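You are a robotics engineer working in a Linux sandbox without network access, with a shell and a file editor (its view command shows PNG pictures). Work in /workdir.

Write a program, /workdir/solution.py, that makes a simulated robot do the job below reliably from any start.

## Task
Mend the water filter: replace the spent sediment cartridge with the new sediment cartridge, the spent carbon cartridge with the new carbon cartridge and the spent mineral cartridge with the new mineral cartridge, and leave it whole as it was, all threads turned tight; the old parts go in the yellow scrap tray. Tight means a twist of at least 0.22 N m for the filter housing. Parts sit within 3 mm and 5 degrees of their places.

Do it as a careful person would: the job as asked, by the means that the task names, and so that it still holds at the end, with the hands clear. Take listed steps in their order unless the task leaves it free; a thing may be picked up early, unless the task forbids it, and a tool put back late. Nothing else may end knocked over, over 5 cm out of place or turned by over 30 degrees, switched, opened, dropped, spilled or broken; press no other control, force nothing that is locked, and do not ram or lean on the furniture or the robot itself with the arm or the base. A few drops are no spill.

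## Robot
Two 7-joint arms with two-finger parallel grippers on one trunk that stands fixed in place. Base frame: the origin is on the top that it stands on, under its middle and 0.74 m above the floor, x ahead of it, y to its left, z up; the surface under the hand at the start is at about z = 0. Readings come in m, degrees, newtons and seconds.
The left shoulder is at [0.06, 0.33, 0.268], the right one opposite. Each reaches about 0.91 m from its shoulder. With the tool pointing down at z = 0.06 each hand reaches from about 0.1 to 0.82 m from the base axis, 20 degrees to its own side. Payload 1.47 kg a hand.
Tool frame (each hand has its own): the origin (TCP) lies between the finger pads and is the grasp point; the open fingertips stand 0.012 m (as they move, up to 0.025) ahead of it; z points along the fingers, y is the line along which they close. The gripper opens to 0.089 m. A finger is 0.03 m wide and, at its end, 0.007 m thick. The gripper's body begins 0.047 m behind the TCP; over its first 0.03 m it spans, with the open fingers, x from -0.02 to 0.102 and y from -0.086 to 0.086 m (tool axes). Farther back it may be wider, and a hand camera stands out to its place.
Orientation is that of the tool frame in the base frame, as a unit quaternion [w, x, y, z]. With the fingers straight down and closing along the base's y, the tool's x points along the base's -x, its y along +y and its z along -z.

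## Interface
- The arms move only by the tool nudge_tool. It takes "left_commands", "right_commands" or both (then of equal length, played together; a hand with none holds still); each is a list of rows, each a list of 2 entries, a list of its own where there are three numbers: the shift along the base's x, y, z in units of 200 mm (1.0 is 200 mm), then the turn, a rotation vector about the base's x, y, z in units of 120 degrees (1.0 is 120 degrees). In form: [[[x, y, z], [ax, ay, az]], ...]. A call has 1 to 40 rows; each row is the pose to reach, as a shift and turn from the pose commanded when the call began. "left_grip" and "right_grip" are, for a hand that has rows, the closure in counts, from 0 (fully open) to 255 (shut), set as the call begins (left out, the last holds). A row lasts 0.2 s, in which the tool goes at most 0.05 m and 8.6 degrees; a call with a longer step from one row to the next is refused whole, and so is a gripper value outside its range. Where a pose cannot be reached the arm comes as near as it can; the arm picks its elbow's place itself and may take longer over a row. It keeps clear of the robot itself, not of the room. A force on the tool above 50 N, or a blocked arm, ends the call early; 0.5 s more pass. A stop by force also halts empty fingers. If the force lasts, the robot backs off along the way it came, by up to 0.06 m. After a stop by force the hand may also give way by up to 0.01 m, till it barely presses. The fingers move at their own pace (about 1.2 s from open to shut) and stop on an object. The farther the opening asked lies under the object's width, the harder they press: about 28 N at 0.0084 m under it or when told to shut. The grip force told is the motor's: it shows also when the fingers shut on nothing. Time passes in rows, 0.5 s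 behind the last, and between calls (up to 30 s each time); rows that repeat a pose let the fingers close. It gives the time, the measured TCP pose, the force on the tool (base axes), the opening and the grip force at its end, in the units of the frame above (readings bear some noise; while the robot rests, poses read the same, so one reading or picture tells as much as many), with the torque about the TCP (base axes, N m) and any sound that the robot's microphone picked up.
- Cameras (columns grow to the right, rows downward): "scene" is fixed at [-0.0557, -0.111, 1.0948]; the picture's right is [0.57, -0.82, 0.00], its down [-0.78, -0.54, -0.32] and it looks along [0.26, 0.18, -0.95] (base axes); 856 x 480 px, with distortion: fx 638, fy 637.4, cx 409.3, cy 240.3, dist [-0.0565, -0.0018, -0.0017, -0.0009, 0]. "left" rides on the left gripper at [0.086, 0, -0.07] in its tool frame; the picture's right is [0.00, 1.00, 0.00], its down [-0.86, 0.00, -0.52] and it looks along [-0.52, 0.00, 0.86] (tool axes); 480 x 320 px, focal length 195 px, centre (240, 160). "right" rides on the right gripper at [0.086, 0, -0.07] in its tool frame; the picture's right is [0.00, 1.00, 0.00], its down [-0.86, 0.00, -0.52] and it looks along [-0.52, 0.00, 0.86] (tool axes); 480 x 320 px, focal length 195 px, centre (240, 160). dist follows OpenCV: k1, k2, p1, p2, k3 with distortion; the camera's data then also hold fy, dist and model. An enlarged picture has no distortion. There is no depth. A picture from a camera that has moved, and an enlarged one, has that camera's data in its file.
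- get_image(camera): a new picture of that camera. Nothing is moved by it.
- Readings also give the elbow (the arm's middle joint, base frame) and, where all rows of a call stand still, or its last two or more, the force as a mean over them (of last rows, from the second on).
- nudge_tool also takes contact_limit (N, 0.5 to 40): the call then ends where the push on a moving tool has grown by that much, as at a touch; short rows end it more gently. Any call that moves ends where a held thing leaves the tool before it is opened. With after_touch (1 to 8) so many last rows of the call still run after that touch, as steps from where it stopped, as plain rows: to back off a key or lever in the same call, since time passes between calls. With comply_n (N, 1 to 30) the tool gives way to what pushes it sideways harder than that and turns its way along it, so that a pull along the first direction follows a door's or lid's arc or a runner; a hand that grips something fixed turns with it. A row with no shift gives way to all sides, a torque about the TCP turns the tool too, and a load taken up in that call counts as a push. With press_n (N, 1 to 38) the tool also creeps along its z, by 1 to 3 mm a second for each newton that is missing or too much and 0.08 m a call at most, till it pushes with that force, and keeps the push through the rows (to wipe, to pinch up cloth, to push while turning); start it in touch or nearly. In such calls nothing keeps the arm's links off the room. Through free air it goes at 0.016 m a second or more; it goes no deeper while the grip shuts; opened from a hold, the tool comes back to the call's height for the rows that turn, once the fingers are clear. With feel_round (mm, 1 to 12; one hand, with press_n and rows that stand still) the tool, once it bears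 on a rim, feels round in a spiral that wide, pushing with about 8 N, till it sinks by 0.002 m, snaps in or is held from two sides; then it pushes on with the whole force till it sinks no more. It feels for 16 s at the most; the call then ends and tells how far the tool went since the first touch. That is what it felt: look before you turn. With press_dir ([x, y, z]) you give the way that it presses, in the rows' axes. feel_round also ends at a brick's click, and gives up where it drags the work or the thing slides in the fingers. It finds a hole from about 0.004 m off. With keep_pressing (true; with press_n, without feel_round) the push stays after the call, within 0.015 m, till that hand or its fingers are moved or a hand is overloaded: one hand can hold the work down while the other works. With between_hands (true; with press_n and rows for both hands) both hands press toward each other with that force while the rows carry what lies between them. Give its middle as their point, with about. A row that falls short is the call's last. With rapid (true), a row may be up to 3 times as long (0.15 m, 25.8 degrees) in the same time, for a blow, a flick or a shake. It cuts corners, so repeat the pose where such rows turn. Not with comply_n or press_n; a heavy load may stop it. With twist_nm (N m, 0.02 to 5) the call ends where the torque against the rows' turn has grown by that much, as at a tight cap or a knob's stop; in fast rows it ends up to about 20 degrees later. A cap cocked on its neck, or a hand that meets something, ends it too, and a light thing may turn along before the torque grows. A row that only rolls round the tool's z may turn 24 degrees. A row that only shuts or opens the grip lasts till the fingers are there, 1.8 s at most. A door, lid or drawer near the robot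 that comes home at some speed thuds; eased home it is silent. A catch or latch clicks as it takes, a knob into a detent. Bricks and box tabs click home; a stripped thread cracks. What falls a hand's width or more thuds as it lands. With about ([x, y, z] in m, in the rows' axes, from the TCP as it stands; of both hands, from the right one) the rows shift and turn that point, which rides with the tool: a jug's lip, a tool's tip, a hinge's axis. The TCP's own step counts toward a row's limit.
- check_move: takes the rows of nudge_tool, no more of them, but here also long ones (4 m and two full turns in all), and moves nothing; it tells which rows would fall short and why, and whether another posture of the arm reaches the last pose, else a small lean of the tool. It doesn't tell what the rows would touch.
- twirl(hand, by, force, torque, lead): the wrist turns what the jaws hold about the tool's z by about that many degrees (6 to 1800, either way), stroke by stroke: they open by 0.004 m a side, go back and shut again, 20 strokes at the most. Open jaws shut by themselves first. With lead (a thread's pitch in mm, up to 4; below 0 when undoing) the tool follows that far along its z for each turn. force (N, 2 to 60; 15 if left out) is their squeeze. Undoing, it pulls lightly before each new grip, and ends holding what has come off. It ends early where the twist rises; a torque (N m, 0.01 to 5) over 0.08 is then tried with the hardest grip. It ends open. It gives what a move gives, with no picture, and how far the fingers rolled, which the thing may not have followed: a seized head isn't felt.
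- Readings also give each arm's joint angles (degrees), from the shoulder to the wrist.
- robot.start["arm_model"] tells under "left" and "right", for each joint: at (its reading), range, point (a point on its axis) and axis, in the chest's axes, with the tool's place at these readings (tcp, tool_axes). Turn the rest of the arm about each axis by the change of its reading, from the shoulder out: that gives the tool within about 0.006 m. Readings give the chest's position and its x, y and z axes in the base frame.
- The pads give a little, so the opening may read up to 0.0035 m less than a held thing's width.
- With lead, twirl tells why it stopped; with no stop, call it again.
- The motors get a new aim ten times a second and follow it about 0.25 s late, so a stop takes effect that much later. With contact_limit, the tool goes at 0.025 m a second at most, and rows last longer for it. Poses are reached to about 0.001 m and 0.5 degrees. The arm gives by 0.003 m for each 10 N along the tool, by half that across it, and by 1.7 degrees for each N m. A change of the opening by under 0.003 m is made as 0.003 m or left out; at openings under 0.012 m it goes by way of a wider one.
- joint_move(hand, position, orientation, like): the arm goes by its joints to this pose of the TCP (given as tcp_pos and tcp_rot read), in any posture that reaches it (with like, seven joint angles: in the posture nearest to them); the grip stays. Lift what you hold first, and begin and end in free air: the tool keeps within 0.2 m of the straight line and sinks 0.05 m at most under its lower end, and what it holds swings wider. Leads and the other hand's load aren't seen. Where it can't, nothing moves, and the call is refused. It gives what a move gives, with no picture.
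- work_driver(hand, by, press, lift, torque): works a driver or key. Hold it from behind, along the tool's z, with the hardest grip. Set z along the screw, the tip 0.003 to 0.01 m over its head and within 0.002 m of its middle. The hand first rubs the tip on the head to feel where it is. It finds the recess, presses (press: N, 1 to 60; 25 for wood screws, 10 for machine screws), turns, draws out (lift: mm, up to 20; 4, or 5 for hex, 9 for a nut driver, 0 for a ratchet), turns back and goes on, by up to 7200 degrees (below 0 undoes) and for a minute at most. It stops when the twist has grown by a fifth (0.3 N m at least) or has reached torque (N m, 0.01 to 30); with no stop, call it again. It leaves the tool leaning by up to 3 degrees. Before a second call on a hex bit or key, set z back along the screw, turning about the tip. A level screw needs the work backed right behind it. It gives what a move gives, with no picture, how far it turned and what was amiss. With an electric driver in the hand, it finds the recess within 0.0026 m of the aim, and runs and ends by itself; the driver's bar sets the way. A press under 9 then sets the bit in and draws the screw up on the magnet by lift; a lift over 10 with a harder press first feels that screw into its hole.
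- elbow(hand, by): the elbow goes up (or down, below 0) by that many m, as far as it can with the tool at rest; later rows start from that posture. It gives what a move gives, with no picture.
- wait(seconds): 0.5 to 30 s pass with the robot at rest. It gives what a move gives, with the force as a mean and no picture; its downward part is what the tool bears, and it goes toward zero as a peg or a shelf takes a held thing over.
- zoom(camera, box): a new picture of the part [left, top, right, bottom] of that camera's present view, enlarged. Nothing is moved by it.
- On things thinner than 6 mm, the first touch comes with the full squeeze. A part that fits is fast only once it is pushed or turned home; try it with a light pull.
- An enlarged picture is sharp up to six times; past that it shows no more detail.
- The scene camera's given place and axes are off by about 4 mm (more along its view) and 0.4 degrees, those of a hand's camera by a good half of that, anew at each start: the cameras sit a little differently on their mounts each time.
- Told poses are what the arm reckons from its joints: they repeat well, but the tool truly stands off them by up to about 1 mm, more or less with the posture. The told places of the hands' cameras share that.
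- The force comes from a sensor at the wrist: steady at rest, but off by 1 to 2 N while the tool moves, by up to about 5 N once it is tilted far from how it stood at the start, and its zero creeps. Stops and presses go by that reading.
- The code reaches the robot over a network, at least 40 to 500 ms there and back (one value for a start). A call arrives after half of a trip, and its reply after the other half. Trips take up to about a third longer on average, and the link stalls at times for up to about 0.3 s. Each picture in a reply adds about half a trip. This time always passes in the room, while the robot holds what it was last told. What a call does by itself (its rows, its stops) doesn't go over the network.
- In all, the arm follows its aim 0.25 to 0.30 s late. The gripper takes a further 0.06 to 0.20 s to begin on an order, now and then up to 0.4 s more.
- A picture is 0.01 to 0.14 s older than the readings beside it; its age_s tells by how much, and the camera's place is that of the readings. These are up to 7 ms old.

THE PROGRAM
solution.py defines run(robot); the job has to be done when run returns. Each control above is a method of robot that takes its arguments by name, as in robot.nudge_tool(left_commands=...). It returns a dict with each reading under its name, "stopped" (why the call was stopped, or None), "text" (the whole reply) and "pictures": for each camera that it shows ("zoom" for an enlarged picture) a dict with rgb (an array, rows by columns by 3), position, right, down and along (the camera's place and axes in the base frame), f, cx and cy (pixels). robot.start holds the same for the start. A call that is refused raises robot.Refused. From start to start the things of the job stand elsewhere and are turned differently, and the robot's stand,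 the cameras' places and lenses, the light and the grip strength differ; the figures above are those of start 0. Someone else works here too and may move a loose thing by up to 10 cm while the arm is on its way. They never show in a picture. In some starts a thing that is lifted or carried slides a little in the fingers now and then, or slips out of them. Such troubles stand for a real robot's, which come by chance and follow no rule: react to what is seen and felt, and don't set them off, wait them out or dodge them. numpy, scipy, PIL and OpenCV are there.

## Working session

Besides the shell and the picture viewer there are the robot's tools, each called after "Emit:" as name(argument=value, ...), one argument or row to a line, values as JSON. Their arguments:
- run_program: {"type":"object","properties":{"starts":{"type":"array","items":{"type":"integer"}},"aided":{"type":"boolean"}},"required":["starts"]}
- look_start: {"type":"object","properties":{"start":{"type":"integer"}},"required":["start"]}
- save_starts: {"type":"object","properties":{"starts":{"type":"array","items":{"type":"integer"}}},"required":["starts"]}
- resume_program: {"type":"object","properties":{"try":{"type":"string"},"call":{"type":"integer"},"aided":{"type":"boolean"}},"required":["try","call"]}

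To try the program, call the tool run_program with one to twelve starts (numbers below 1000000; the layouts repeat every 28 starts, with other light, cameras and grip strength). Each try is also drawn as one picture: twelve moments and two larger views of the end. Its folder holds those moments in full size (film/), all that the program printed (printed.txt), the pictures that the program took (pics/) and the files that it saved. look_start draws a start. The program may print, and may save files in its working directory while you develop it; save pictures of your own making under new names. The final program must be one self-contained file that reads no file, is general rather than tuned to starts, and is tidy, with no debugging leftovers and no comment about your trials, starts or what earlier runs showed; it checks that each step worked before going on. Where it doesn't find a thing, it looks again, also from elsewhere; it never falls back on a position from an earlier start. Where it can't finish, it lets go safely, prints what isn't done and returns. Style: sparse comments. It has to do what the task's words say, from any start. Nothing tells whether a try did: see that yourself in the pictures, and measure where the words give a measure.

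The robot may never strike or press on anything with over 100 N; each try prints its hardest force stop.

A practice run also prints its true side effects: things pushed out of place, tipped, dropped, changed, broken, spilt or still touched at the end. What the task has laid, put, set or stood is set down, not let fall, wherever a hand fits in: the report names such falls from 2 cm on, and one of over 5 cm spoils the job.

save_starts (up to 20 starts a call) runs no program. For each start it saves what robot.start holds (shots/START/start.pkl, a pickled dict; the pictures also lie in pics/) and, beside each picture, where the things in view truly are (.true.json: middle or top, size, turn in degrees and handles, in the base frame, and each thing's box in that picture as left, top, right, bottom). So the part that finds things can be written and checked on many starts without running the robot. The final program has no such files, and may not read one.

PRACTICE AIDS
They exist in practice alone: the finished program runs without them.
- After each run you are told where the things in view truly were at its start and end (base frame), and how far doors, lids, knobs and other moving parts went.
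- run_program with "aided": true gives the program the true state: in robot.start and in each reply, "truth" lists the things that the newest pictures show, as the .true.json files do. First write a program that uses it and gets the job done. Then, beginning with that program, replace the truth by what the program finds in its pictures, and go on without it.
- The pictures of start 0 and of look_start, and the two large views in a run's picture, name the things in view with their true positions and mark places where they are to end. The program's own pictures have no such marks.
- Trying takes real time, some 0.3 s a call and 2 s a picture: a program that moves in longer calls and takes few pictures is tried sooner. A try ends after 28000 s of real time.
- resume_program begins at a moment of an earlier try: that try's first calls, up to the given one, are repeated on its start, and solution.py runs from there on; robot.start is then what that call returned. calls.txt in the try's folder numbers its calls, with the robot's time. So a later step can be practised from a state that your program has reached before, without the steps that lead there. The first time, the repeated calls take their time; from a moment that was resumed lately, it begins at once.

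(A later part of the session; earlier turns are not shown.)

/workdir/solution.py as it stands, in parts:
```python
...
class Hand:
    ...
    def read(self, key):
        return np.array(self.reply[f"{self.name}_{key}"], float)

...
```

```bash
cd /workdir && sed -n 420,850p solution.py
```

```text
        cover, seen = view.sample(view.cover, points)
        trust = (seen * view.trust(points))[..., None]
        total, weight = total + trust * cover, weight + trust
    return np.moveaxis(total / (weight + 0.03), -1, 0)


def find_tray(views, grid):
    """The tray's middle and the bearing of its long side."""
    bare, yellow = cover_votes(views, grid.at(TRAY_RIM / 2))
    span = np.arange(-int(0.14 / grid.step), int(0.14 / grid.step) + 1) * grid.step
    offsets = span[:, None] + 1j * span
    angles, scores = np.arange(0.0, 180.0, 2.0), []
    for angle in angles:
        local = offsets * np.exp(-1j * np.radians(angle))
        inside = np.minimum(TRAY_HALF[0] - np.abs(local.real), TRAY_HALF[1] - np.abs(local.imag))
        kernel = np.clip(inside / grid.step + 0.5, 0.0, 1.0)
        scores.append(cv2.filter2D(yellow - bare, -1, kernel / kernel.sum(), borderType=cv2.BORDER_CONSTANT))
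    near = np.maximum(np.array(scores) - np.max(scores) + 0.02, 0.0)
    middle = np.tensordot(near.sum(axis=0), grid.xy, 2) / near.sum()
    return middle, np.angle(near.sum(axis=(1, 2)) @ np.exp(2j * np.radians(angles)), deg=True) / 2


def tray_cover(views, middle, angle):
    """The shares of a tray's place that show bare table and that show yellow."""
    local = Grid(np.negative(TRAY_HALF), TRAY_HALF, 0.004).xy
    points = middle + local @ [heading(angle), heading(angle + 90.0)]
    return cover_votes(views, np.dstack([points, np.full(points.shape[:2], TRAY_RIM / 2)])).mean(axis=(1, 2))


def ring_response(field, radius):
    span = np.arange(-int(radius + 3), int(radius + 3) + 1)
    place = span[:, None] + 1j * span
    kernel = np.exp(-0.5 * ((np.abs(place) - radius) / 0.6) ** 2)
    kernel = kernel / kernel.sum() * np.exp(2j * np.angle(place))
    return sum(cv2.filter2D(part(field).astype(np.float32), -1, part(kernel).astype(np.float32))
               for part in (np.real, np.imag))


def outline(eye, centres, axes, shape):
    """Points on the edges of parts as the eye sees them, the edges' ways there, and which of them show."""
    feet, axes = (centres - shape.height / 2 * axes)[:, None], axes[:, None]
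    along = np.sum((eye - feet) * axes, axis=-1, keepdims=True)
    out = eye - feet - along * axes
    far = np.linalg.norm(out, axis=-1, keepdims=True) + 1e-9
    out, across = out / far, np.cross(axes, out / far)
    points, ways, shown = [], [], []
    for (low, high, radius), sign in product(shape.sides, (-1.0, 1.0)):
        graze = np.arccos(np.minimum(radius / far, 1.0))
        levels = np.arange(low + 0.004, high, 0.008)[:, None]
        points.append(feet + levels * axes + radius * (np.cos(graze) * out + sign * np.sin(graze) * across))
        ways.append(np.broadcast_to(axes, points[-1].shape))
        shown.append(np.ones(points[-1].shape[:2], bool))
    angle = np.radians(np.arange(0.0, 360.0, 22.5))[:, None]
    for level, radius, facing in shape.hoops:
        points.append(feet + level * axes + radius * (np.cos(angle) * out + np.sin(angle) * across))
        ways.append(np.cos(angle) * across - np.sin(angle) * out)
        near = (far * np.cos(angle) > radius) & (radius > shape.radius / 2)
        shown.append((near | (facing * (along - level) >= 0.0))[..., 0])
    return [np.concatenate(each, axis=1) for each in (points, ways, shown)]


def edge_match(view, points, ways):
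    """How well the picture's edges run along the ways at the points, and which points it shows."""
    field, seen = view.sample(view.edges, points)
    step = view.project(points + 0.002 * ways)[0] - view.project(points)[0]
    twice = 2 * np.arctan2(step[..., 0], -step[..., 1])
    return field[..., 1] * np.sin(twice) - field[..., 0] * np.cos(twice), seen


def outline_score(views, centres, axes, shape):
    total = weight = 0.0
    for view in views:
        points, ways, shown = outline(view.eye, centres, axes, shape)
        match, seen = edge_match(view, points, ways)
        trust = seen * shown * view.trust(centres)[:, None]
        total, weight = total + (trust * match).mean(axis=1), weight + trust.mean(axis=1)
    return total / (weight + 0.12)


def top_face(views, xy, z):
    """The colour of a round top, and how uneven it is."""
    ring = np.array([[[*(xy + r * heading(a)), z] for a in range(0, 360, 20)] for r in (0.012, 0.016)])
    best = sorted((v for v in views if v.project(ring)[1].all()), key=lambda v: -v.trust(ring).mean())[:4]
    if not best:
        return np.ones(3), 1.0
    tones = np.array([v.sample(v.tones, ring)[0].reshape(-1, 3) for v in best])
    return np.exp(np.median(tones, axis=(0, 1))), np.median(tones.std(axis=1).mean(axis=1))


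def find_upright(views, grid, shape, foot):
    """Scores, places and top colours of what stands at this level in this shape, best first."""
    top = foot + shape.height
    points, total, weight = grid.at(top), np.zeros(grid.xy.shape[:2]), 0.0
    for view in views:
        tones, seen = view.sample(view.tones, points)
        field = edge_field(tones, 0.6, 0.02)
        trust = view.trust(points) * ndimage.minimum_filter(seen, int(1.6 * shape.radius / grid.step), mode="nearest")
        total += trust * np.mean([ring_response(field, r / grid.step) for r in shape.rings], axis=0)
        weight += trust
    found = []
    for rings, xy in grid.peaks(total / (weight + 0.15), 0.25)[:30]:
        middle = np.array([[*xy, top - shape.height / 2]])
        colour, uneven = top_face(views, xy, top)
        found.append((rings + outline_score(views, middle, UP[None], shape)[0] - 2 * uneven, xy, colour))
    return sorted(found, key=lambda f: -f[0])


def fit_top(view, xy, z, shape, reach=0.012):
    """Score and exact place of a round top in an enlarged picture."""
    grid = Grid.round(xy, shape.radius + reach + 0.004, 0.0005)
    tones, seen = view.sample(view.tones, grid.at(z))
    field = edge_field(tones, 1.2, 0.015) * seen
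    score = cv2.GaussianBlur(np.mean([ring_response(field, r / grid.step) for r in shape.rings], axis=0), (0, 0), 1.0)
    score[np.linalg.norm(grid.xy - xy, axis=-1) > reach] = 0.0
    near = np.maximum(score - 0.85 * score.max(), 1e-12)
    return score.max(), np.tensordot(near, grid.xy, 2) / near.sum()


def stage_of(colour):
    red, green, blue = colour
    if blue > 1.25 * red:
        return "mineral"
    if blue < 0.62 * red:
        return None
    return "carbon" if green < 88 else "sediment"


def top_height(view, p, shape):
    """Height over the tool of the top of what the fingers hold, by its far rim and its hole."""
    out = np.array([[*heading(a), 0.0] for a in np.arange(0.0, 360.0, 7.5)])
    heights = np.arange(-0.022, 0.03, 0.0005)
    tops = (p.pos + heights[:, None] * UP)[:, None]
    arcs = (out[out[:, :2] @ heading(p.yaw) > 0.3], out)
    score = np.mean([edge_match(view, tops + r * arc, np.cross(UP, arc))[0].mean(axis=1)
                     for r, arc in zip(shape.rings, arcs)], axis=0)
    near = np.maximum(score - 0.9 * score.max(), 1e-12)
    return near @ heights / near.sum()


def fit_hold(view, p, shape, hold):
    """The hold that the picture shows, where it plainly differs from the expected one."""
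    if abs(top_height(view, p, shape) - shape.depth) < 0.005:
        return hold
    changes = mixes(range(-39, 40, 3), np.arange(-0.01, 0.042, 0.002), np.arange(-0.02, 0.021, 0.002))
    pitch, rise, offset = np.array(hold)[:, None, None] + changes.T[..., None]
    lean, ahead = np.radians(p.pitch - pitch), np.append(heading(p.yaw), 0.0)
    axes, out = np.sin(lean) * ahead + np.cos(lean) * UP, np.cos(lean) * ahead - np.sin(lean) * UP
    scores = outline_score([view], p.pos - (rise - shape.height / 2) * axes - offset * out, axes, shape)
    slight = np.all(np.abs(changes) < [8.0, 0.013, 0.011], axis=1)
    if scores.max() < max(0.3, scores[slight].max() + 0.06):
        return hold
    return Hold(*(hold + changes[scores.argmax()]))


def collar_blueness(views, xy):
    hues = []
    for view in views:
        facing = angle_of(view.eye[:2] - xy)
        points = np.array([[[*(xy + 0.033 * heading(facing + a)), DECK + 0.01] for a in range(-60, 61, 15)]])
        tones, seen = view.sample(view.tones, points)
        if 0.06 < dist(view.eye[:2], xy) < 0.45:
            hues += list(tones[seen, 2] - tones[seen, 0])
    return np.mean(hues) if hues else 0.0


def find_seats(views, grid):
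    """The three capped housings in their row, the one in the blue collar last."""
    caps = [xy for score, xy, _ in find_upright(views, grid, HOUSING, DECK)[:7] if score > 0.4]
    for first, middle, last in permutations(caps, 3):
        if abs(dist(first, last) - 2 * SEAT_SPACING) < 0.012 and dist((first + last) / 2, middle) < 0.008:
            return [first, middle, last][::1 if collar_blueness(views, last) > collar_blueness(views, first) else -1]
    return None


def lying_axes(yaws, slopes=0.0):
    yaws, slopes = np.broadcast_arrays(np.radians(yaws), np.radians(slopes))
    return np.column_stack([np.cos(yaws) * np.cos(slopes), np.sin(yaws) * np.cos(slopes), np.sin(slopes)])


def lean_of(axis):
    return np.degrees(np.arccos(axis[2]))


def tint_score(views, centres, axes, shape, colour):
    """How much more of this colour the views show inside the parts' outlines than just outside."""
    inner = list(product(np.linspace(-0.042, 0.042, 6), (-0.55, 0.55)))
    outer = list(product(np.linspace(-0.04, 0.04, 4), (-1.35, 1.35))) + list(product((-0.064, 0.064), (-0.4, 0.4)))
    along, aside = np.array(inner + outer).T[..., None]
    total = weight = 0.0
    for view in views:
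        across = np.cross(axes, centres - view.eye)
        across *= shape.radius / np.linalg.norm(across, axis=1, keepdims=True)
        tones, seen = view.sample(view.smooth, centres[:, None] + along * axes[:, None] + aside * across[:, None])
        shade = tones - np.log(colour)
        off = np.dstack([hue(shade), shade.mean(axis=2)]) - SIDE_SHADE
        like = np.exp(-0.5 * np.sum((off / SIDE_SPREAD) ** 2, axis=2))
        trust = seen.all(axis=1) * view.trust(centres)
        total += trust * (like[:, :len(inner)].mean(axis=1) - 0.7 * like[:, len(inner):].mean(axis=1))
        weight += trust
    return total / (weight + 0.12)


def lying_score(views, centres, axes, shape, colour):
    score = outline_score(views, centres, axes, shape)
    if shape is HOUSING or colour is None:
        return score
    return 0.6 * score + 0.4 * tint_score(views, centres, axes, shape, colour)


def fit_lying(views, earlier, centre, axis, shape, colour):
    """Score, middle and axis of the lying part that fits best near this one and is not in the earlier views."""
    shifts = mixes(*[np.arange(-0.03, 0.031, 0.006)] * 2, (-0.012, 0.0, 0.012, 0.024), range(-45, 46, 15))
    starts, slanted = centre + shifts[:, :3], lying_axes(angle_of(axis), 90.0 - lean_of(axis) + shifts[:, 3])
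    best = lying_score(views, starts, slanted, shape, colour).argmax()
    chance, fits = np.random.default_rng(0), []
    for (middle, top), sign in product(((centre, axis), (starts[best], slanted[best])), (1.0, -1.0)):
        state = np.array([*middle, angle_of(sign * top), 90.0 - lean_of(sign * top)])
        for k in range(14):
            trials = state + 0.86 ** k * chance.normal(size=(120, 5)) * [0.003, 0.003, 0.004, 3.0, 4.0]
            trials[0] = state
            scores = lying_score(views, trials[:, :3], lying_axes(trials[:, 3], trials[:, 4]), shape, colour)
            state = trials[scores.argmax()]
        fits.append((scores.max(), state[:3], lying_axes([state[3]], state[4])[0]))
    score, centre, axis = max(fits, key=lambda fit: fit[0])
    return score - 0.7 * max(0.0, lying_score(earlier, centre[None], axis[None], shape, colour)[0]), centre, axis


def find_lying(views, earlier, places, shape, colour):
    """Scores, middles and axes of what lies or leans at the places and did not in the earlier views."""
    places, yaws = places + shape.radius * UP, np.arange(0.0, 180.0, 10.0)
    scores = np.zeros((len(yaws), len(places)))
    for row, axis in zip(scores, lying_axes(yaws)):
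        # The table shows through the middle of a housing, but not through its ends.
        body = places + np.outer((-1.0, 0.0, 1.0), (shape.height / 2 - 0.008) * axis)[:, None]
        likely = np.flatnonzero(cover_votes(views, body)[0].min(axis=0) < 0.7)
        for batch in (likely[i:i + 4000] for i in range(0, len(likely), 4000)):
            row[batch] = lying_score(views, places[batch], np.tile(axis, (len(batch), 1)), shape, colour)
    best = np.argsort(-scores.max(axis=0))[:1000]
    centres, axes = places[best], lying_axes(yaws[scores.argmax(axis=0)[best]])
    fresh = scores.max(axis=0)[best] - lying_score(earlier, centres, axes, shape, colour)
    taken = []
    for i in np.argsort(-fresh):
        if len(taken) < 6 and all(dist(centres[i], centres[other]) > 0.025 for other in taken):
            taken.append(i)
    return [fit_lying(views, earlier, centres[i], axes[i], shape, colour) for i in taken]


def find_hanging(views, earlier, seat):
    """Score, middle and axis of a housing that hangs askew on the cartridge on this seat."""
    yaws, slopes, sags, spans = mixes(range(0, 360, 6), range(45, 80, 4), (12, 16, 20), (0.05, 0.056)).T
    top, axes = np.append(seat, DECK + CARTRIDGE.height), lying_axes(yaws, slopes)
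    centres = top + spans[:, None] * lying_axes(yaws, slopes - sags)
    best = outline_score(views, centres, axes, HOUSING).argmax()
    score, centre, axis = fit_lying(views, earlier, centres[best], axes[best], HOUSING, None)
    axis = axis * np.sign(axis[2])
    return score if dist(centre - 0.05 * axis, top) < 0.025 else 0.0, centre, axis


def unlike(colour, part):
    if part.shape is HOUSING or part.colour is None:
        return 0.0
    ratio = np.log(colour / part.colour)
    return max(0.0, np.linalg.norm(hue(ratio)) - 0.15) + 0.5 * max(0.0, abs(ratio.mean()) - 0.5)

# ---------------------------------------------------------------- the job

# axis runs from foot to top of a part that lies or is upside down, and is None where it stands.
Goal = namedtuple("Goal", "kind xy foot cost axis", defaults=(0.0, None))
TABLE_AREA = ((-0.06, -0.8), (0.68, 0.62))
STATIONS = ((0.30, 0.33, 90, 270), (0.32, 0.06, 60, 210))
SPARE_STATIONS = ((0.48, 0.18, 100, 230), (0.22, 0.14, 130, 200))
TOP_BOX, HELD_BOX = [150, 90, 330, 230], [150, 165, 330, 305]
LOOK_DROP = 0.078
CARRY_FOOT = 0.2
LOWEST_GRASP = 0.0305
THREAD_RISE, THREAD_TURN, THREAD_Z = 0.006, 670.0, 0.145
SNUG, TIGHT = 0.27, 0.34


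class Failed(Exception):
    pass


class Lost(Exception):
    """The part is not where it should be, or no longer in the fingers."""


class Part:
    def __init__(self, name, shape, xy, foot, colour=None):
        self.name, self.shape, self.xy, self.foot, self.colour = name, shape, np.array(xy), foot, colour
        self.axis, self.cramped = None, False
        self.threaded = self.tight = self.seated = self.missing = self.lifted = False

    @property
    def top(self):
        if self.axis is None:
            return self.foot + self.shape.height
        return self.foot + 2 * self.shape.radius + abs(self.axis[2]) * self.shape.height / 2

    @property
    def wide(self):
        return 2 * self.shape.radius + (0.01 if self.cramped else 0.022)

    def post(self):
        half = 0.0 if self.axis is None else self.axis[:2] * (self.shape.height / 2 - 0.01)
        return Post(self.xy - half, self.xy + half, self.shape.radius, self.top)

    def stands_on(self, seat):
        return self.axis is None and dist(self.xy, seat) < 0.007


def spine(xy, axis):
    return xy + np.outer((-0.04, 0.0, 0.04), axis[:2])


def tool_poses(hand, shape, hold, goal):
    """The poses of the tool at which a part that is held so is at the goal."""
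    centre = np.append(goal.xy, goal.foot + (shape.height / 2 if goal.axis is None else shape.radius))
    if goal.axis is None or goal.axis is DOWN:
        turns = [(hand.aim(goal.xy, 0.0, twist).yaw, -180.0 * (goal.axis is DOWN)) for twist in range(75, 301, 15)]
    else:
        turns = [(hand.usable_yaw(goal.xy, angle_of(sign * goal.axis)), sign * lean_of(goal.axis)) for sign in (1, -1)]
    arm = [hold.offset, 0.0, hold.rise - shape.height / 2]
    return [Pose(centre + Rotation.from_euler("ZY", [yaw, lean], degrees=True).apply(arm), yaw, hold.pitch + lean)
            for yaw, lean in turns if -50.0 < hold.pitch + lean < 67.0]


def lying_hold(shape, axis, sign, pitch, inset):
    """The hold on a lying part, with the hand's camera toward its foot (sign 1) or its top (sign -1)."""
    return Hold(pitch - sign * lean_of(axis), shape.height - inset, -sign * (LOWEST_GRASP - shape.radius))


class Job:
    def __init__(self, robot):
        self.robot = robot
        self.left, self.right = self.hands = Hand(robot, "left"), Hand(robot, "right")
        self.hand = self.held = None
        self.retakes = 8
        self.parts, self.views, self.barred, self.blocked, self.shoved = [], [], [], [], []

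    # ------------------------------------------------------------ the room

    def use(self, hand):
        for other in self.hands:
            if other is not hand:
                other.rest()
        self.hand = hand

    def look_round(self, hand, stations):
        self.use(hand)
        views = []
        for x, y, first, second in stations:
            if hand.travel(pose(x, y * hand.side, 0.37, first * hand.side)):
                views.append(hand.look())
                hand.roll(second * hand.side, None)
                views.append(hand.look())
        if views and hand.lens.table is None:
            hand.lens.table = table_hue(views)
        self.views += views

    def survey(self):
        for hand in reversed(self.hands):
            hand.move(at_height(hand.pose, 0.4))
        fine, self.map = Grid(*TABLE_AREA, 0.002), Grid(*TABLE_AREA, 0.005)
        for stations in (STATIONS, SPARE_STATIONS):
            for hand in self.hands:
                self.look_round(hand, stations)
            caps = find_upright(self.views, fine, HOUSING, DECK)[:4]
            calibrated = all([hand.lens.calibrated or self.calibrate(hand, caps) for hand in reversed(self.hands)])
            self.seats = find_seats(self.views, fine) if calibrated else None
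            self.tray = find_tray(self.views, self.map)
            seen = {"the filter": self.seats is not None, "the tray": tray_cover(self.views, *self.tray)[1] > 0.5}
            unseen = [name for name in seen if not seen[name]]
            if not unseen:
                self.map_walls()
                new = self.find_new(fine)
                unseen = [f"the new {stage} cartridge" for stage in STAGES if stage not in new]
            if not unseen:
                break
        else:
            raise Failed("cannot see " + ", ".join(unseen))
        self.new = [new[stage] for stage in STAGES]
        self.spent = [Part(f"spent {stage} cartridge", CARTRIDGE, xy, DECK) for stage, xy in zip(STAGES, self.seats)]
        self.housings = [Part(f"{stage} housing", HOUSING, xy, DECK) for stage, xy in zip(STAGES, self.seats)]
        for housing in self.housings:
            housing.threaded = True
        self.parts = self.housings + self.spent + self.new
        self.map_filter()
        self.map_clutter()

    def calibrate(self, hand, caps):
        """Two looks at a cap from opposite sides show how the camera sits on its mount."""
        self.use(hand)
        top = DECK + HOUSING.height
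        for score, xy, _ in sorted(caps, key=lambda cap: hand.radius(cap[1]) - cap[0]):
            start = hand.aim(xy, top + LOOK_DROP, 90.0)
            if score < 0.25 or hand.radius(xy) > 0.62 or not hand.travel(start):
                continue
            first = fit_top(hand.look(TOP_BOX), xy, top, HOUSING, 0.022)
            hand.roll(start.yaw + 180.0 * hand.side, None)
            second = fit_top(hand.look(TOP_BOX), xy, top, HOUSING, 0.022)
            if min(first[0], second[0]) > 0.4:
                hand.lens.offset = turn_of(start).inv().apply([*(second[1] - first[1]) / 2, 0.0])
                hand.lens.calibrated = True
                return True
        return False

    def find_new(self, grid):
        """The new cartridges by stage; what is doubtful from afar gets a look from near."""
        new = {}
        for score, xy, colour in find_upright(self.views, grid, CARTRIDGE, 0.0)[:7]:
            if score < 0.7 and len(new) < len(STAGES):
                closer = find_upright(self.views_over(xy), Grid.round(xy, 0.05, 0.002), CARTRIDGE, 0.0)
                score, xy, colour = closer[0] if closer else (score, xy, colour)
            stage = stage_of(colour)
            if score >= 0.7 and stage and stage not in new:
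                new[stage] = Part(f"new {stage} cartridge", CARTRIDGE, xy, 0.0, colour)
        return new

    def map_walls(self):
        """Keeps hands and elbows within half a metre to the right of the filter and behind it, for fear of walls."""
        self.wall, behind = min(y for _, y in self.seats) - 0.51, self.seats[0][0] + 0.45
        self.fixed = MAST + [Post(hand.column, hand.column, 0.065, 0.4) for hand in self.hands]
        self.fixed += [Post((-2.0, self.wall - 1.0), (2.0, self.wall - 1.0), 1.02, 2.0),
                       Post((behind + 1.0, -2.0), (behind + 1.0, 2.0), 1.02, 2.0)]
        self.right.side_room = max(0.02, self.right.column[1] - self.wall - 0.16)

    def map_filter(self):
        first, _, last = self.seats
        row = (last - first) / dist(last, first)
        back, tap = np.array([-row[1], row[0]]), last + 0.075 * row
```

```bash
cd /workdir && sed -n 850,1180p solution.py
```

```text
        back, tap = np.array([-row[1], row[0]]), last + 0.075 * row
        self.deck = Post(first - 0.015 * row, last + 0.055 * row, 0.062, DECK)
        self.filter = [self.deck, Post(tap + 0.03 * back, tap - 0.045 * back, 0.006, 0.177)]
        self.filter += [Post(seat, seat, 0.036, DECK + 0.015) for seat in self.seats]

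    def map_clutter(self):
        explained = self.room_at(self.map.xy, self.posts()) < 0.03
        explained |= np.linalg.norm(self.map.xy - self.tray[0], axis=-1) < 0.11
        bare = cover_votes(self.views, self.map.at(0.0))[0]
        clutter = ndimage.binary_opening((bare < 0.3) & ~explained, iterations=2)
        inside, outside = (ndimage.distance_transform_edt(mask) * self.map.step for mask in (clutter, ~clutter))
        self.clutter_gap = self.left.clutter_gap = self.right.clutter_gap = partial(self.map.value, outside - inside)

    def posts(self, *but):
        middle, angle = self.tray
        corners = [middle + i * TRAY_HALF[0] * heading(angle) + j * TRAY_HALF[1] * heading(angle + 90.0)
                   for i, j in ((1, 1), (1, -1), (-1, -1), (-1, 1))]
        rims = [Post(a, b, 0.004, TRAY_RIM) for a, b in zip(corners, corners[1:] + corners[:1])]
        parts = [part.post() for part in self.parts if part not in but and not part.missing]
        return self.fixed + self.filter + rims + parts

    @staticmethod
    def room_at(xy, posts):
        return np.min([beside(xy, post) for post in posts], axis=0)

    def free_room(self, xy, part):
        """How far the places are from all else; a lying part keeps room for the hand round it."""
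        lying = [o.post()._replace(radius=0.1) for o in self.parts if o is not part and o.axis is not None]
        return np.minimum(self.room_at(xy, self.posts(part) + lying), self.clutter_gap(xy))

    def in_tray_axes(self, xy):
        middle, angle = self.tray
        return np.array([heading(angle), heading(angle + 90.0)]) @ (xy - middle)

    def tray_margin(self, xy):
        return np.min(TRAY_HALF - np.abs(self.in_tray_axes(xy)))

    def level(self, xy):
        if self.tray_margin(xy) > 0.0:
            return TRAY_FLOOR
        return DECK if beside(xy, self.deck) < -0.005 else 0.0

    def scrapped(self, part):
        flat = part.axis is None or abs(part.axis[2]) < 0.2
        return flat and self.tray_margin(part.xy) > 0.015 and part.foot < 0.02

    # ------------------------------------------------------------ planning

    def unblocked(self, goals):
        return [goal for goal in goals if all(dist(goal.xy, xy) > 0.025 for xy in self.blocked)]

    def table_goals(self, part, near, radius):
        xy = self.map.xy[::4, ::4].reshape(-1, 2)
        xy = xy[(xy[:, 0] > 0.05) & (xy[:, 0] < 0.58) & (np.linalg.norm(xy - near, axis=1) < 0.6)]
        room = self.free_room(xy, part) - radius
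        cramp = np.max([0.3 - np.linalg.norm(xy - hand.column, axis=1) for hand in self.hands], axis=0, initial=0.0)
        cost = 0.05 * (np.linalg.norm(xy - near, axis=1) + cramp) + 0.3 * np.maximum(0.075 - room, 0.0)
        goals = []
        for i in np.argsort(cost):
            if room[i] > 0.025 and self.tray_margin(xy[i]) < 0.0 and all(dist(xy[i], g.xy) > 0.05 for g in goals):
                goals.append(Goal("table", xy[i], 0.0, cost[i]))
        return self.unblocked(goals)[:14]

    def tray_goals(self, part):
        """Six roomy spots, then spots to lay the part in, then whatever gaps are left."""
        middle, angle = self.tray
        along, across = lying_axes([angle, angle + 90.0])
        spots = [(a, b, 0.0, None) for a, b in product((-0.066, 0.0, 0.066), (-0.029, 0.029))]
        if part.axis is not None:
            spots += [(a, 0.0, 0.0, axis) for a, axis in product((-0.045, 0.045), (along, across, -along, -across))]
        spots += [(a, b, 0.05, None) for a, b in product(np.linspace(-0.078, 0.078, 9), np.linspace(-0.038, 0.038, 5))]
        others, goals = [other.post() for other in self.parts if other is not part], []
        for a, b, cost, axis in spots:
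            xy = middle + (a * along + b * across)[:2]
            room = self.room_at(xy if axis is None else spine(xy, axis), others).min() - part.shape.radius
            if room > (0.004 if cost else 0.009):
                goals.append(Goal("tray", xy, TRAY_FLOOR, max(0.0, cost - min(room, 0.015)), axis))
        return sorted(self.unblocked(goals), key=lambda goal: goal.cost)[:14]

    def layovers(self, part):
        """Open places to lay the part in so that a hand can then stand it up; any will do if it is upside down."""
        shape, goals = part.shape, []
        stands = self.table_goals(part, part.xy, shape.radius)
        spots = self.table_goals(part, part.xy, shape.height / 2 - 0.015)
        axes = lying_axes(np.arange(0.0, 360.0, 30.0))
        beds = [spot._replace(axis=axis) for spot in spots for axis in axes]
        for hand, pitch in product(self.hands, (45.0, 58.0)):
            hold = lying_hold(shape, axes[0], 1.0, pitch, 0.015)
            standing = self.best_place(hand, part, hold, stands)[0]
            goals += [bed._replace(cost=-standing - self.best_place(hand, part, hold, [bed])[0]) for bed in beds]
        goals = sorted((goal for goal in goals if goal.cost < np.inf), key=lambda goal: goal.cost)[:40]
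        return goals + [bed._replace(cost=bed.cost + 0.2) for bed in beds if part.axis is DOWN]

    def rate(self, hand, part, p, foot, gap):
        """How good a pose is for taking or leaving the part; minus infinity if it will not do."""
        other = self.right if hand is self.left else self.left
        strain = max(hand.strain(p), hand.strain(raised(p, CARRY_FOOT - foot)))
        barred = any(abs(q.pitch - p.pitch) < 6.0 and abs(q.yaw - p.yaw) < 20.0 and dist(q.pos[:2], p.pos[:2]) < 0.02
                     for h, q in self.barred if h is hand)
        if barred or max(other.radius(p.pos), other.radius(wrist_of(p)) - 0.02) < 0.17 or strain == np.inf:
            return -np.inf
        points = gripper_points(p, gap)
        covered = [o for o in self.parts if part.shape is HOUSING and o.stands_on(p.pos[:2])]
        closing = [gripper_points(p, min(gap, 2 * part.shape.radius - less))[:8] for less in (0.0, 0.014)]
        room = clearance(np.vstack([points, *closing]), self.posts(part, *covered))
        depth = 0.01 - self.clutter_gap(points[:, :2])
        risk = np.max(np.where(depth > 0.0, np.minimum(0.06 + 4.0 * depth, TALLEST) - points[:, 2], 0.0), initial=0.0)
        if room < 0.002 or (risk > 0.07 and part.axis is not None):
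            return -np.inf
        twist = hand.side * (p.yaw - hand.bearing(p.pos))
        awkward = 3e-5 * abs(twist - 180.0) + 0.15 * max(0.0, 0.34 - other.radius(p.pos)) + 0.0004 * abs(p.pitch)
        return min(room, 0.02) - 0.15 * risk - strain - awkward

    def best_place(self, hand, part, hold, goals):
        """Score, pose and goal of the best way to have the part on one of the goals."""
        options = ((self.rate(hand, part, p, goal.foot, part.wide) - goal.cost, p, goal)
                   for goal in goals for p in tool_poses(hand, part.shape, hold, goal))
        return max(options, key=lambda option: option[0], default=(-np.inf, None, None))

    def grasps(self, hand, part, xy):
        """Score, pose and hold of the ways to take the part at this place."""
        shape = part.shape
        if part.axis is None:
            pitches = (0.0,) if part.threaded else (0.0, -12.0, -22.0, 15.0)
            holds = [(Hold(pitch, shape.height - shape.depth, 0.0), None) for pitch in pitches]
        elif part.axis is DOWN:
            holds = [(Hold(180.0 + pitch, shape.depth, 0.0), DOWN) for pitch in (-32.0, -45.0)]
        else:
            tops = (part.axis,) if shape is HOUSING else (part.axis, -part.axis)
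            insets = (0.02, 0.055, 0.095) if shape is HOUSING else (0.02, 0.05)
            ways = [*product((1.0,), (45.0, 58.0), (0.015, 0.03)), *product((1.0, -1.0), (-25.0, 0.0, 22.0), insets)]
            holds = [(lying_hold(shape, top, *way), top) for top in tops for way in ways]
        for hold, axis in holds:
            score, p, _ = self.best_place(hand, part, hold, [Goal("table", xy, part.foot, 0.0, axis)])
            if score > -np.inf:
                yield score, p, hold

    def reachable(self, hand, p, foot):
        high = raised(p, CARRY_FOOT - foot)
        if hand.postures(high) and hand.reaches(p) and hand.reaches(high):
            return True
        self.barred.append((hand, p))
        return False

    def plan(self, part, goals):
        """The hand, grasp and hold that bring the part to one of the goals, or None."""
        for _ in range(25 if goals else 0):
            plans = []
            for hand in self.hands:
                for score, grasp, hold in self.grasps(hand, part, part.xy):
                    more, place, goal = self.best_place(hand, part, hold, goals)
                    plans.append((score + more + 0.001 * hand.side, hand, grasp, hold, place, goal))
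            score, hand, grasp, hold, place, goal = max(plans, key=lambda plan: plan[0], default=(-np.inf,) * 6)
            if score == -np.inf:
                break
            self.use(hand)
            if self.reachable(hand, grasp, part.foot) and self.reachable(hand, place, goal.foot):
                return hand, grasp, hold
        return None

    def choices(self, part, goals, near, sure):
        """Lists of goals, the most wanted first. Only a part whose hold is sure goes on a seat."""
        yield [goal for goal in goals() if sure or goal.kind != "seat"]
        yield self.table_goals(part, near, part.shape.radius)
        if part.axis is not None:
            yield self.layovers(part)

    # ------------------------------------------------------------ handling

    def spot(self, hand, part):
        """Measures where the standing part under the hand is, and whether a housing shows its mouth."""
        view = hand.look(TOP_BOX)
        score, xy = fit_top(view, part.xy, part.top, part.shape)
        if score < (0.42 if part.shape is HOUSING else 0.6):
            raise Lost(part)
        part.xy, part.colour = xy, top_face([view], xy, part.top)[0]
        if part.shape is HOUSING and not part.threaded and fit_top(view, xy, part.top, MOUTH, 0.001)[0] > 0.58:
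            part.foot, part.axis = part.foot + HOUSING.height / 2 - HOUSING.radius, DOWN

    def reach_round(self, hand, part, grasp):
        """Brings the open fingers round the part; False if this grasp turns out not to do."""
        if not hand.travel(at_height(grasp, max(HOVER, part.top + LOOK_DROP))):
            self.barred.append((hand, grasp))
            return False
        hand.move(at_height(grasp, part.top + LOOK_DROP if part.axis is None else HOVER), gap=part.wide)
        if part.axis is None:
            self.spot(hand, part)
            if part.axis is DOWN:
                return False
            grasp = pose(*part.xy, grasp.pos[2], grasp.yaw, grasp.pitch)
            hand.move(at_height(grasp, part.top + 0.04))
        if hand.feel_down(grasp, 5.0) > 0.005:
            self.barred.append((hand, grasp))
            raise Lost(part)
        return True

    def check_hold(self, hand, part):
        if hand.slipped or not -0.014 < hand.gap - 2 * part.shape.radius < 0.004:
            part.xy, self.held = hand.pose.pos[:2], None
            raise Lost(part)

    def carry(self, part, goals, near):
        """Takes the part to one of the goals, or else to a better place on the table."""
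        sure = part.axis is None
        plan = next(filter(None, (self.plan(part, choice) for choice in self.choices(part, goals, near, sure))), None)
        if not plan:
            return self.make_room(part)
        hand, grasp, hold = plan
        if not self.reach_round(hand, part, at_height(grasp, THREAD_Z) if part.threaded else grasp):
            return
        if part.threaded:
            self.unscrew(hand, part)
        hand.grip(0.0)
        self.check_hold(hand, part)
        part.cramped, part.lifted, origin = False, True, Goal("table", part.xy, part.foot, 0.0, part.axis)
        self.held, high = part, grasp.pos[2] + CARRY_FOOT - min(part.foot, 0.09)
        first_top = top_height(hand.look(HELD_BOX), hand.pose, part.shape) if sure else np.nan
        for _ in range(10):
            hand.move(at_height(hand.pose, high), step=0.025)
            self.check_hold(hand, part)
            choices = chain(self.choices(part, goals, near, sure), [[origin]])
            places = (self.best_place(hand, part, hold, choice) for choice in choices)
            _, place, goal = next((option for option in places if option[0] > -np.inf), (None,) * 3)
            if place is None:
                break
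            above = raised(place, CARRY_FOOT - goal.foot)
            arrived, high = hand.swing(above, above.pos[2] - CARRY_FOOT), above.pos[2]
            self.check_hold(hand, part)
            if not arrived:
                self.barred.append((hand, place))
                continue
            view = hand.look()
            shown = fit_hold(view, hand.pose, part.shape, hold) if sure else hold
            if shown != hold:
                hold, sure, first_top = shown, False, np.nan
                high += 0.02
            elif self.looks_free(view, goal):
                if self.set_down(hand, part, place, goal, first_top):
                    return self.release(hand, part, goal, sure)
                sure = sure and goal.kind != "seat"
        raise Failed(f"no place for the {part.name}")

    def looks_free(self, view, goal):
        if goal.kind == "seat" or abs(self.hand.pose.pitch) > 25.0 or goal.axis is not None:
            return True
        if goal.kind == "tray":
            return not self.follow_tray([view])
        if cover_votes([view], Grid.round(goal.xy, 0.035, 0.005).at(0.0))[0].mean() > 0.6:
            return True
        self.blocked.append(goal.xy)
        return False

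    def follow_tray(self, views):
        """Whether the views show the tray in a new place; what is in it goes along."""
        middle, angle = find_tray(views, Grid.round(self.tray[0], 0.28, 0.005))
        (bare, yellow), (old_bare, old_yellow) = tray_cover(views, middle, angle), tray_cover(views, *self.tray)
        angle = self.tray[1] + wrap(2 * (angle - self.tray[1])) / 2
        slight = dist(middle, self.tray[0]) < 0.011 and abs(angle - self.tray[1]) < 6.0
        if slight or yellow < max(0.25, old_yellow + 0.02) or bare > old_bare - 0.03:
            return False
        for part in filter(self.scrapped, self.spent):
            a, b = self.in_tray_axes(part.xy)
            part.xy = middle + a * heading(angle) + b * heading(angle + 90.0)
        self.tray = middle, angle
        return True

    def set_down(self, hand, part, place, goal, first_top):
        """Lowers the part until it bears; an early touch counts only if it has slid that far in the fingers."""
        def bears():
            self.check_hold(hand, part)
            early = hand.pose.pos[2] - place.pos[2]
            if early < (0.004 if goal.kind == "seat" else 0.02):
                return True
            return abs(first_top - top_height(hand.look(HELD_BOX), hand.pose, part.shape) - early) < 0.004

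        below = raised(place, -0.008 if goal.kind == "seat" else -0.018)
        hand.move(raised(hand.pose, -0.03))
        self.check_hold(hand, part)
        hand.feel_down(below, 4.0)
        if goal.kind != "seat":
            if bears():
                return True
            self.blocked.append(goal.xy)
            return False
        self.check_hold(hand, part)
        if hand.pose.pos[2] > place.pos[2] + 0.002:
            hand.move(below, contact_limit=13.0)
        if bears():
            return True
        hand.play([hand.pose] * 5, press_n=10.0, feel_round=5.0, press_dir=[0.0, 0.0, -1.0])
        hand.pose = hand.measured()
        return bears()

    def release(self, hand, part, goal, sure):
        part.xy, part.foot, part.axis = goal.xy, goal.foot, goal.axis
        hand.grip(part.wide)
        self.held, part.lifted = None, False
        hand.move(at_height(hand.pose, part.top + LOOK_DROP))
        if not sure:
            raise Lost(part)
        self.spot(hand, part)
        if goal.kind == "seat" and dist(part.xy, goal.xy) > 0.005:
            raise Lost(part)
        part.seated = goal.kind == "seat"

    def make_room(self, part):
        """Where no hand can take a part: opens the fingers less, moves a neighbour away, or shoves it into the open."""
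        if not part.cramped:
            part.cramped = True
            return
        for other in sorted(self.parts, key=lambda o: dist(o.xy, part.xy)):
            loose = other is not part and other.axis is None and other.foot == 0.0
            near = beside(other.xy, part.post()) < 0.085
            if loose and near and self.plan(other, self.table_goals(other, other.xy, other.shape.radius)):
                return self.carry(other, list, other.xy)
        if part.axis is not None and self.shove(part):
            raise Lost(part)
        if part not in self.spent or not self.scrapped(part):
            raise Failed(f"no way to take the {part.name}")

    def shoves(self, part):
        """Score, hand, first and last pose of the pushes, from behind or on its back, that give a lying part room."""
        radius, body = part.shape.radius, spine(part.xy, part.axis)
        for turn, (behind, far) in product(range(0, 360, 90), ((True, 0.1), (True, 0.05), (False, 0.05))):
            way = heading(angle_of(part.axis) + turn)
            back = 0.02 + (radius if turn % 180 else part.shape.height / 2) if behind else 0.01
            tip = np.append(part.xy - back * way, part.top - (1.4 * radius if behind else 0.006))
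            moved = way * (far - 0.008 if behind else far / 2)
            room = [self.free_room(body + share * moved, part).min() for share in np.linspace(0.0, 1.0, 5)]
            tried = any(dist(tip, t) < 0.012 and way @ w > 0.9 for t, w in self.shoved)
            if tried or min(room[1:]) < min(room[0], radius) - 0.005:
```

```bash
cd /workdir && sed -n 1180,1470p solution.py
```

```text
            if tried or min(room[1:]) < min(room[0], radius) - 0.005:
                continue
            gain = min(room[-1], 0.1) + 0.1 * any(any(self.grasps(hand, part, part.xy + moved)) for hand in self.hands)
            for hand, spin, pitch in product(self.hands, range(0, 360, 15 if behind else 180), (-25, 0, 20, 40, 55)):
                p = pose(*tip, hand.usable_yaw(tip, angle_of(way) + spin), pitch)
                start = tip - turn_of(p).apply([0.0, 0.0, 0.025])
                path = [p._replace(pos=start + [*(gone * way), 0.0]) for gone in np.arange(0.0, far + 0.005, 0.01)]
                score = min(self.rate(hand, part, q, part.foot, 0.0) for q in path)
                if score > -np.inf:
                    yield score + gain + 0.04 * behind, hand, path[0], path[-1], (tip, way)

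    def shove(self, part):
        for _, hand, start, end, push in sorted(self.shoves(part), key=lambda option: -option[0])[:20]:
            self.use(hand)
            if self.reachable(hand, start, part.foot) and hand.travel(at_height(start, HOVER)):
                self.shoved.append(push)
                hand.grip(0.0)
                if hand.feel_down(start, 4.0) > 0.001:
                    hand.move(raised(hand.pose, -0.0015))
                hand.move(at_height(end, hand.pose.pos[2]), contact_limit=14.0)
                hand.move(at_height(hand.pose, HOVER))
                return True
        return False

    # ------------------------------------------------------------ threads

    @staticmethod
    def stroke(hand):
        return sorted(hand.aim(hand.pose.pos, 0.0, twist).yaw for twist in (55.0, 305.0))

    def unscrew(self, hand, housing):
        i = self.housings.index(housing)
        if self.spent[i].stands_on(self.seats[i]):
            self.seats[i] = self.spent[i].xy = housing.xy
        low, high = self.stroke(hand)
        for count in range(1, 8):
            hand.roll(low, 0.068)
            unloaded = hand.read("wrist_force")[2]
            hand.roll(high, 0.0)
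            self.check_hold(hand, housing)
            if count * (high - low) > THREAD_TURN:
                rest = hand.pose
                hand.play([raised(rest, 0.005)] * 2)
                self.check_hold(hand, housing)
                if hand.measured().pos[2] > rest.pos[2] + 0.003 and hand.read("wrist_force")[2] > unloaded - 3.5:
                    housing.threaded = False
                    return
                hand.play([rest])
        raise Failed(f"the {housing.name} does not come off")

    def hand_for(self, seat):
        def effort(hand):
            return hand.strain(hand.aim(seat, THREAD_Z, 180.0)) + 0.02 * hand.radius(seat) - 0.003 * (hand is self.hand)

        self.use(min(self.hands, key=effort))
        return self.hand

    def screw(self, housing, seat):
        hand = self.hand_for(seat)
        grasp = hand.aim(seat, THREAD_Z + THREAD_RISE / 2, 180.0 + 125.0 * hand.side)
        if not self.reach_round(hand, housing, grasp):
            return
        low, high = self.stroke(hand)
        force, torque = hand.read("wrist_force"), hand.read("ft_torque")[2]
        turned, twist, limit = 0.0, 0.0, 2 * THREAD_TURN
        housing.threaded = True
        for _ in range(60):
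            if hand.pose.yaw < low + 25.0:
                hand.roll(high, 0.068)
            start = hand.pose.yaw
            if turned < 30.0:
                hand.roll(start - 45.0, 0.0, step=8.0, twist_nm=0.3)
            elif turned < THREAD_TURN - 10.0 and twist < 0.15:
                hand.roll(max(low, start - THREAD_TURN + turned), 0.0, twist_nm=0.3)
            else:
                # The filter stands loose on the table, so the hand gives way to side forces while it tightens.
                give = np.clip(0.00015 * (hand.read("wrist_force") - force) * [1.0, 1.0, 0.0], -0.0015, 0.0015)
                hand.roll(start - np.clip((TIGHT + 0.07 - twist) / 0.025, 1.5, 15.0), 0.0, step=4.0, shift=give)
            self.check_hold(hand, housing)
            turned, twist = turned + start - hand.pose.yaw, hand.read("ft_torque")[2] - torque
            if twist > 0.15:
                limit = min(limit, turned + (6.0 if twist > SNUG else 25.0))
            if twist > TIGHT or turned > limit:
                break
        housing.foot = DECK
        hand.grip(housing.wide)
        hand.move(at_height(hand.pose, housing.top + LOOK_DROP))
        self.spot(hand, housing)
        housing.tight = twist > SNUG and dist(housing.xy, seat) < 0.006 and turned > 0.5 * THREAD_TURN

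    # ------------------------------------------------------------ finding things again

    def go_over(self, xy, z, twist):
        """Brings the better placed hand as near over the place as it comes with ease; False if it does not."""
        hand = min(self.hands, key=lambda h: h.radius(xy) - 0.5 * min(h.side_room, 0.3) - 0.05 * (h is self.hand))
        self.use(hand)
        for least in (0.3, 0.38, 0.46):
            over = hand.column + np.clip(hand.radius(xy), least, 0.52) * heading(hand.bearing(xy))
            goal = hand.aim(np.maximum(over, (0.14, self.wall + 0.17)), z, twist)
            if hand.strain(goal) < np.inf and hand.travel(goal):
                return True
        return False

    def views_over(self, xy):
        views = []
        if self.go_over(xy, 0.33, 80.0):
            for twist in (80.0, 180.0, 280.0):
                self.hand.roll(self.hand.aim(self.hand.pose.pos, 0.0, twist).yaw, FULL_GAP)
                views.append(self.hand.look())
        return views

    def study(self, part, xy, foot, axis):
        """Looks at a lying part from beyond both of its ends; its place, level and axis, or None if it is none."""
        shape = part.shape
        centre, views = np.append(xy, foot + shape.radius), []
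        for sign in (1.0, -1.0):
            if self.go_over(xy + sign * 0.12 * heading(angle_of(axis)), TALLEST + 0.02, 180.0):
                hand = self.hand
                twist = hand.side * (angle_of(xy - hand.pose.pos[:2]) - hand.bearing(hand.pose.pos)) % 360.0
                hand.roll(hand.aim(hand.pose.pos, 0.0, np.clip(twist, 35.0, 325.0)).yaw, FULL_GAP)
                u, v = np.clip(hand.look().project(centre)[0], (90, 60), (390, 260)).astype(int).tolist()
                views.append(hand.look([u - 90, v - 60, u + 90, v + 60]))
        if not views:
            return None
        score, centre, axis = fit_lying(views, self.views, centre, axis, shape, part.colour)
        if score < (0.4 if shape is HOUSING else 0.35):
            return None
        xy, foot = centre[:2], centre[2] - shape.radius
        if abs(axis[2]) < 0.12 and foot < self.level(xy) + 0.007:
            foot, axis = self.level(xy), lying_axes([angle_of(axis)])[0]
        return xy, foot, axis

    def covered(self, part):
        return part.shape is CARTRIDGE and any(h.stands_on(part.xy) and not h.missing for h in self.housings)

    def candidates(self, views, near, part):
        """Score, place, level and axis of whatever in the views could be this part, best first."""
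        shape, found = part.shape, []
        twins = [o for o in self.parts if o is not part and o.shape is shape and not o.missing]

        def consider(score, xy, foot, axis):
            apart = all(beside(xy, o.post()) > 0.0 or foot > o.top - 0.01 for o in twins)
            if apart and self.clutter_gap(xy)[0] > -0.02:
                found.append((score, xy, foot, axis))

        for level in (0.0, DECK + THREAD_RISE * (shape is HOUSING), DECK + COLLAR):
            for score, xy, colour in find_upright(views, Grid.round(near, 0.26, 0.002), shape, level):
                if score > 0.6 and (self.level(xy) == DECK) == (level > 0.0):
                    consider(score - unlike(colour, part), xy, max(level, self.level(xy)), None)
        for under in (o for o in self.housings if o.threaded and dist(o.xy, near) < 0.26):
            for score, xy, colour in find_upright(views, Grid.round(under.xy, 0.07, 0.002), shape, under.top):
                if score > 0.7 and dist(xy, under.xy) < 0.03:
                    consider(score - unlike(colour, part), xy, under.top, None)
        if all(score < 0.95 for score, *_ in found):
            places, posts = Grid.round(near, 0.26, 0.004).xy.reshape(-1, 2), self.posts(part)
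            places = np.array([[*xy, self.level(xy)] for xy in places[self.clutter_gap(places) > -0.015]])
            for score, centre, axis in find_lying(views, self.views, places, shape, part.colour):
                core = centre + np.outer(np.linspace(-0.025, 0.025, 5), axis)
                if clearance(core, posts) > shape.radius - 0.015:
                    consider(1.8 * score, centre[:2], centre[2] - shape.radius, axis)
            if shape is HOUSING:
                score, centre, axis = find_hanging(views, self.views, self.seats[self.housings.index(part)])
                if score > 0.36:
                    consider(1.8 * score, centre[:2], centre[2] - shape.radius, axis)
        return sorted((c for c in found if c[0] > 0.4), key=lambda c: -c[0])

    def search(self, part, views):
        """Looks for the part round its last place, and then over the whole table."""
        others = mixes((0.2, 0.42), np.arange(self.wall + 0.2, 0.55, 0.22))
        for i, near in enumerate([part.xy, *sorted(others, key=lambda xy: dist(xy, part.xy))]):
            views = self.views_over(near) if i else views
            for _, xy, foot, axis in self.candidates(views, near, part)[:3] if views else []:
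                place = (xy, foot, axis) if axis is None or foot > 0.1 else self.study(part, xy, foot, axis)
                if place:
                    (part.xy, part.foot, part.axis), part.missing = place, False
                    return
        if part not in self.spent:
            raise Failed(f"cannot find the {part.name}")

    def move_seats(self, caps, least):
        """Lines the seats, and what stands on them, up with the caps if that moves one by more than least."""
        if len(caps) < 2:
            return
        step, first = np.polyfit(list(caps), list(caps.values()), 1)
        seats = [first + i * step for i in range(len(STAGES))]
        if abs(np.linalg.norm(step) - SEAT_SPACING) < 0.005 and max(map(dist, seats, self.seats)) > least:
            for part, xy in [(p, new) for p in self.parts for old, new in zip(self.seats, seats) if p.stands_on(old)]:
                part.xy = xy
            self.seats = seats
            self.map_filter()

    def follow_filter(self, views):
        capped = [i for i, housing in enumerate(self.housings) if housing.threaded]
        found = find_upright(views, Grid.round(self.seats[1], 0.26, 0.002), HOUSING, DECK)[:len(capped)]
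        row = self.seats[2] - self.seats[0]
        caps = sorted((xy for score, xy, _ in found if score > 0.6), key=lambda xy: xy @ row)
        if len(caps) == len(capped):
            self.move_seats(dict(zip(capped, caps)), 0.007)

    def measure_filter(self):
        caps = {}
        for i, housing in enumerate(self.housings):
            if housing.threaded and self.hand_for(housing.xy).travel(self.hand.aim(housing.xy, HOVER, 180.0)):
                score, xy = fit_top(self.hand.look(TOP_BOX), housing.xy, housing.top, HOUSING)
                if score > 0.42:
                    caps[i] = xy
        self.move_seats(caps, 0.0025)

    def recover(self, lost):
        """Clears the hand, finds the part again, and checks the filter and a cartridge on its open seat."""
        hand = self.hand
        hand.play([hand.pose], gap=lost.wide)
        hand.move(at_height(hand.pose, max(HOVER, hand.pose.pos[2])), step=0.02)
        views = self.views_over(self.seats[1])
        self.follow_filter(views)
        if not lost.threaded:
            lost.missing, lost.seated, lost.cramped, self.blocked = True, False, False, []
            more = self.views_over(lost.xy)
            if more:
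                self.follow_tray(more)
            self.search(lost, views + more)
        for part in self.new:
            if views and part.seated and not self.covered(part):
                found = find_upright(views, Grid.round(part.xy, 0.05, 0.002), CARTRIDGE, DECK)
                part.seated = any(score > 0.6 and dist(xy, part.xy) < 0.007 for score, xy, _ in found)
        if lost.top < HOVER - 0.04:
            self.measure_filter()

    # ------------------------------------------------------------ the steps

    def step(self, i):
        """Does the next thing that this stage needs; False once it needs nothing."""
        housing, spent, new, seat = self.housings[i], self.spent[i], self.new[i], self.seats[i]
        closed = housing.stands_on(seat)
        if (housing.foot > 0.0 or housing.axis is not None) and not new.seated:
            self.carry(housing, list, seat)
        elif not (spent.missing or self.scrapped(spent)):
            self.carry(spent, lambda: self.tray_goals(spent), self.tray[0])
        elif spent.lifted and not spent.missing and self.retakes:
            # It fell into the tray: it is taken up and set down again.
            self.retakes -= 1
            self.carry(spent, lambda: self.tray_goals(spent), self.tray[0])
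        elif not new.seated:
            self.carry(new, lambda: [Goal("seat", seat, DECK)], seat)
        elif not closed or (housing.threaded and not housing.tight):
            self.carry(housing, lambda: [Goal("seat", seat, DECK + THREAD_RISE)], seat)
        elif not housing.tight:
            self.screw(housing, seat)
        else:
            return False
        return True

    def mend(self, i):
        for _ in range(36):
            try:
                if not self.step(i):
                    return
            except Lost as lost:
                self.recover(*lost.args)
        raise Failed(f"the {STAGES[i]} stage keeps going wrong")

    def let_go(self):
        if self.held is not None:
            self.hand.feel_down(at_height(self.hand.pose, 0.03), 4.0)
        for hand in self.hands:
            hand.grip(hand.gap + 0.02)
            hand.rest()

    def undone(self):
        if not self.parts:
            return ["no cartridge is replaced"]
        astray = [p for p in self.spent if p.missing or p.lifted or not self.scrapped(p)]
        return ([f"the {p.name} is not set down in the tray" for p in astray]
                + [f"the {p.name} is not in its place" for p in self.new if not p.seated]
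                + [f"the {p.name} is not tightened on a new cartridge" for p in self.housings if not p.tight])


def run(robot):
    job = Job(robot)
    try:
        job.survey()
        for i in range(len(STAGES)):
            job.mend(i)
    except Exception as reason:
        print("Stopped:", reason)
    job.let_go()
    print("Not done: " + "; ".join(job.undone()) if job.undone() else "The filter is mended.")
```

```bash
cd /workdir && cat > chk_names.py <<'EOF'
import ast,re,collections
src=open('solution.py').read()
t=ast.parse(src)
names=set()
for n in ast.walk(t):
    if isinstance(n,(ast.FunctionDef,ast.ClassDef)): names.add(n.name)
    if isinstance(n,ast.Name) and isinstance(n.ctx,ast.Store): names.add(n.id)
    if isinstance(n,ast.Attribute) and isinstance(n.ctx,ast.Store): names.add(n.attr)
    if isinstance(n,ast.alias): names.add(n.asname or n.name)
    if isinstance(n,ast.arg): names.add(n.arg)
for nm in sorted(names):
    c=len(re.findall(r'\b'+re.escape(nm)+r'\b',src))
    if c<2: print('once:',nm)
print('max line',max(map(len,src.splitlines())))
print([l for l in src.splitlines() if 'print(' in l or 'open(' in l or 'truth' in l])
EOF
python3 chk_names.py; grep -n '#' solution.py; md5sum solution.py; cp -r src src_v5; cp solution.py final_v5.py; ls
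```

```text
max line 120
['        print("Stopped:", reason)', '    print("Not done: " + "; ".join(job.undone()) if job.undone() else "The filter is mended.")']
11:# A part is gripped depth below its top, which shows rings of these radii. Its sides are (from, to, radius);
12:# its hoops are (level, radius, way of the face they bound, or 0 where they show through the glass).
25:# ---------------------------------------------------------------- hands
27:# yaw turns the downward tool about z and is not wrapped; pitch raises the camera's side.
29:# With the held part upright: the tool's pitch, its height over the part's foot and its offset from the part's axis.
277:# ---------------------------------------------------------------- clearance
279:# An upright obstacle: in plan, all that lies within radius of the line from a to b.
309:# ---------------------------------------------------------------- seeing
312:# How a cartridge's ribbed side differs from its top in the two hues and in brightness, and by how much that varies.
652:        # The table shows through the middle of a housing, but not through its ends.
684:# ---------------------------------------------------------------- the job
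686:# axis runs from foot to top of a part that lies or is upside down, and is None where it stands.
760:    # ------------------------------------------------------------ the room
896:    # ------------------------------------------------------------ planning
1017:    # ------------------------------------------------------------ handling
1204:    # ------------------------------------------------------------ threads
1255:                # The filter stands loose on the table, so the hand gives way to side forces while it tightens.
1270:    # ------------------------------------------------------------ finding things again
1408:    # ------------------------------------------------------------ the steps
1419:            # It fell into the tray: it is taken up and set down again.
d7a1fb34d54279e3fc37248cc6fd864e  solution.py
__pycache__
b1.py
b2.py
b3.py
bench.pkl
build.sh
chk_names.py
data
ds.py
ev.sh
exp_lib.py
final_v5.py
layouts.txt
mont.py
pics
runs
shots
solution.py
src
src_v1
src_v2
src_v3
src_v4
src_v5
start0
t1.py
t2.py
t20.py
t21.py
t22.py
t23.py
t24.py
t25.py
t26.py
t27.py
t28.py
t3.py
t30.py
t31.py
t32.py
t33.py
t34.py
t35.py
t36.py
t37.py
t38.py
t39.py
t4.py
t40.py
t41.py
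t42.py
t43.py
t44.py
t45.py
t46.py
t47.py
t48.py
t49.py
t5.py
t50.py
t51.py
t52.py
t53.py
t54.py
t55.py
t56.py
t57.py
t58.py
t59.py
t6.py
t60.py
t61.py
t7.py
t8.py
t9.py
vis_util.py
```

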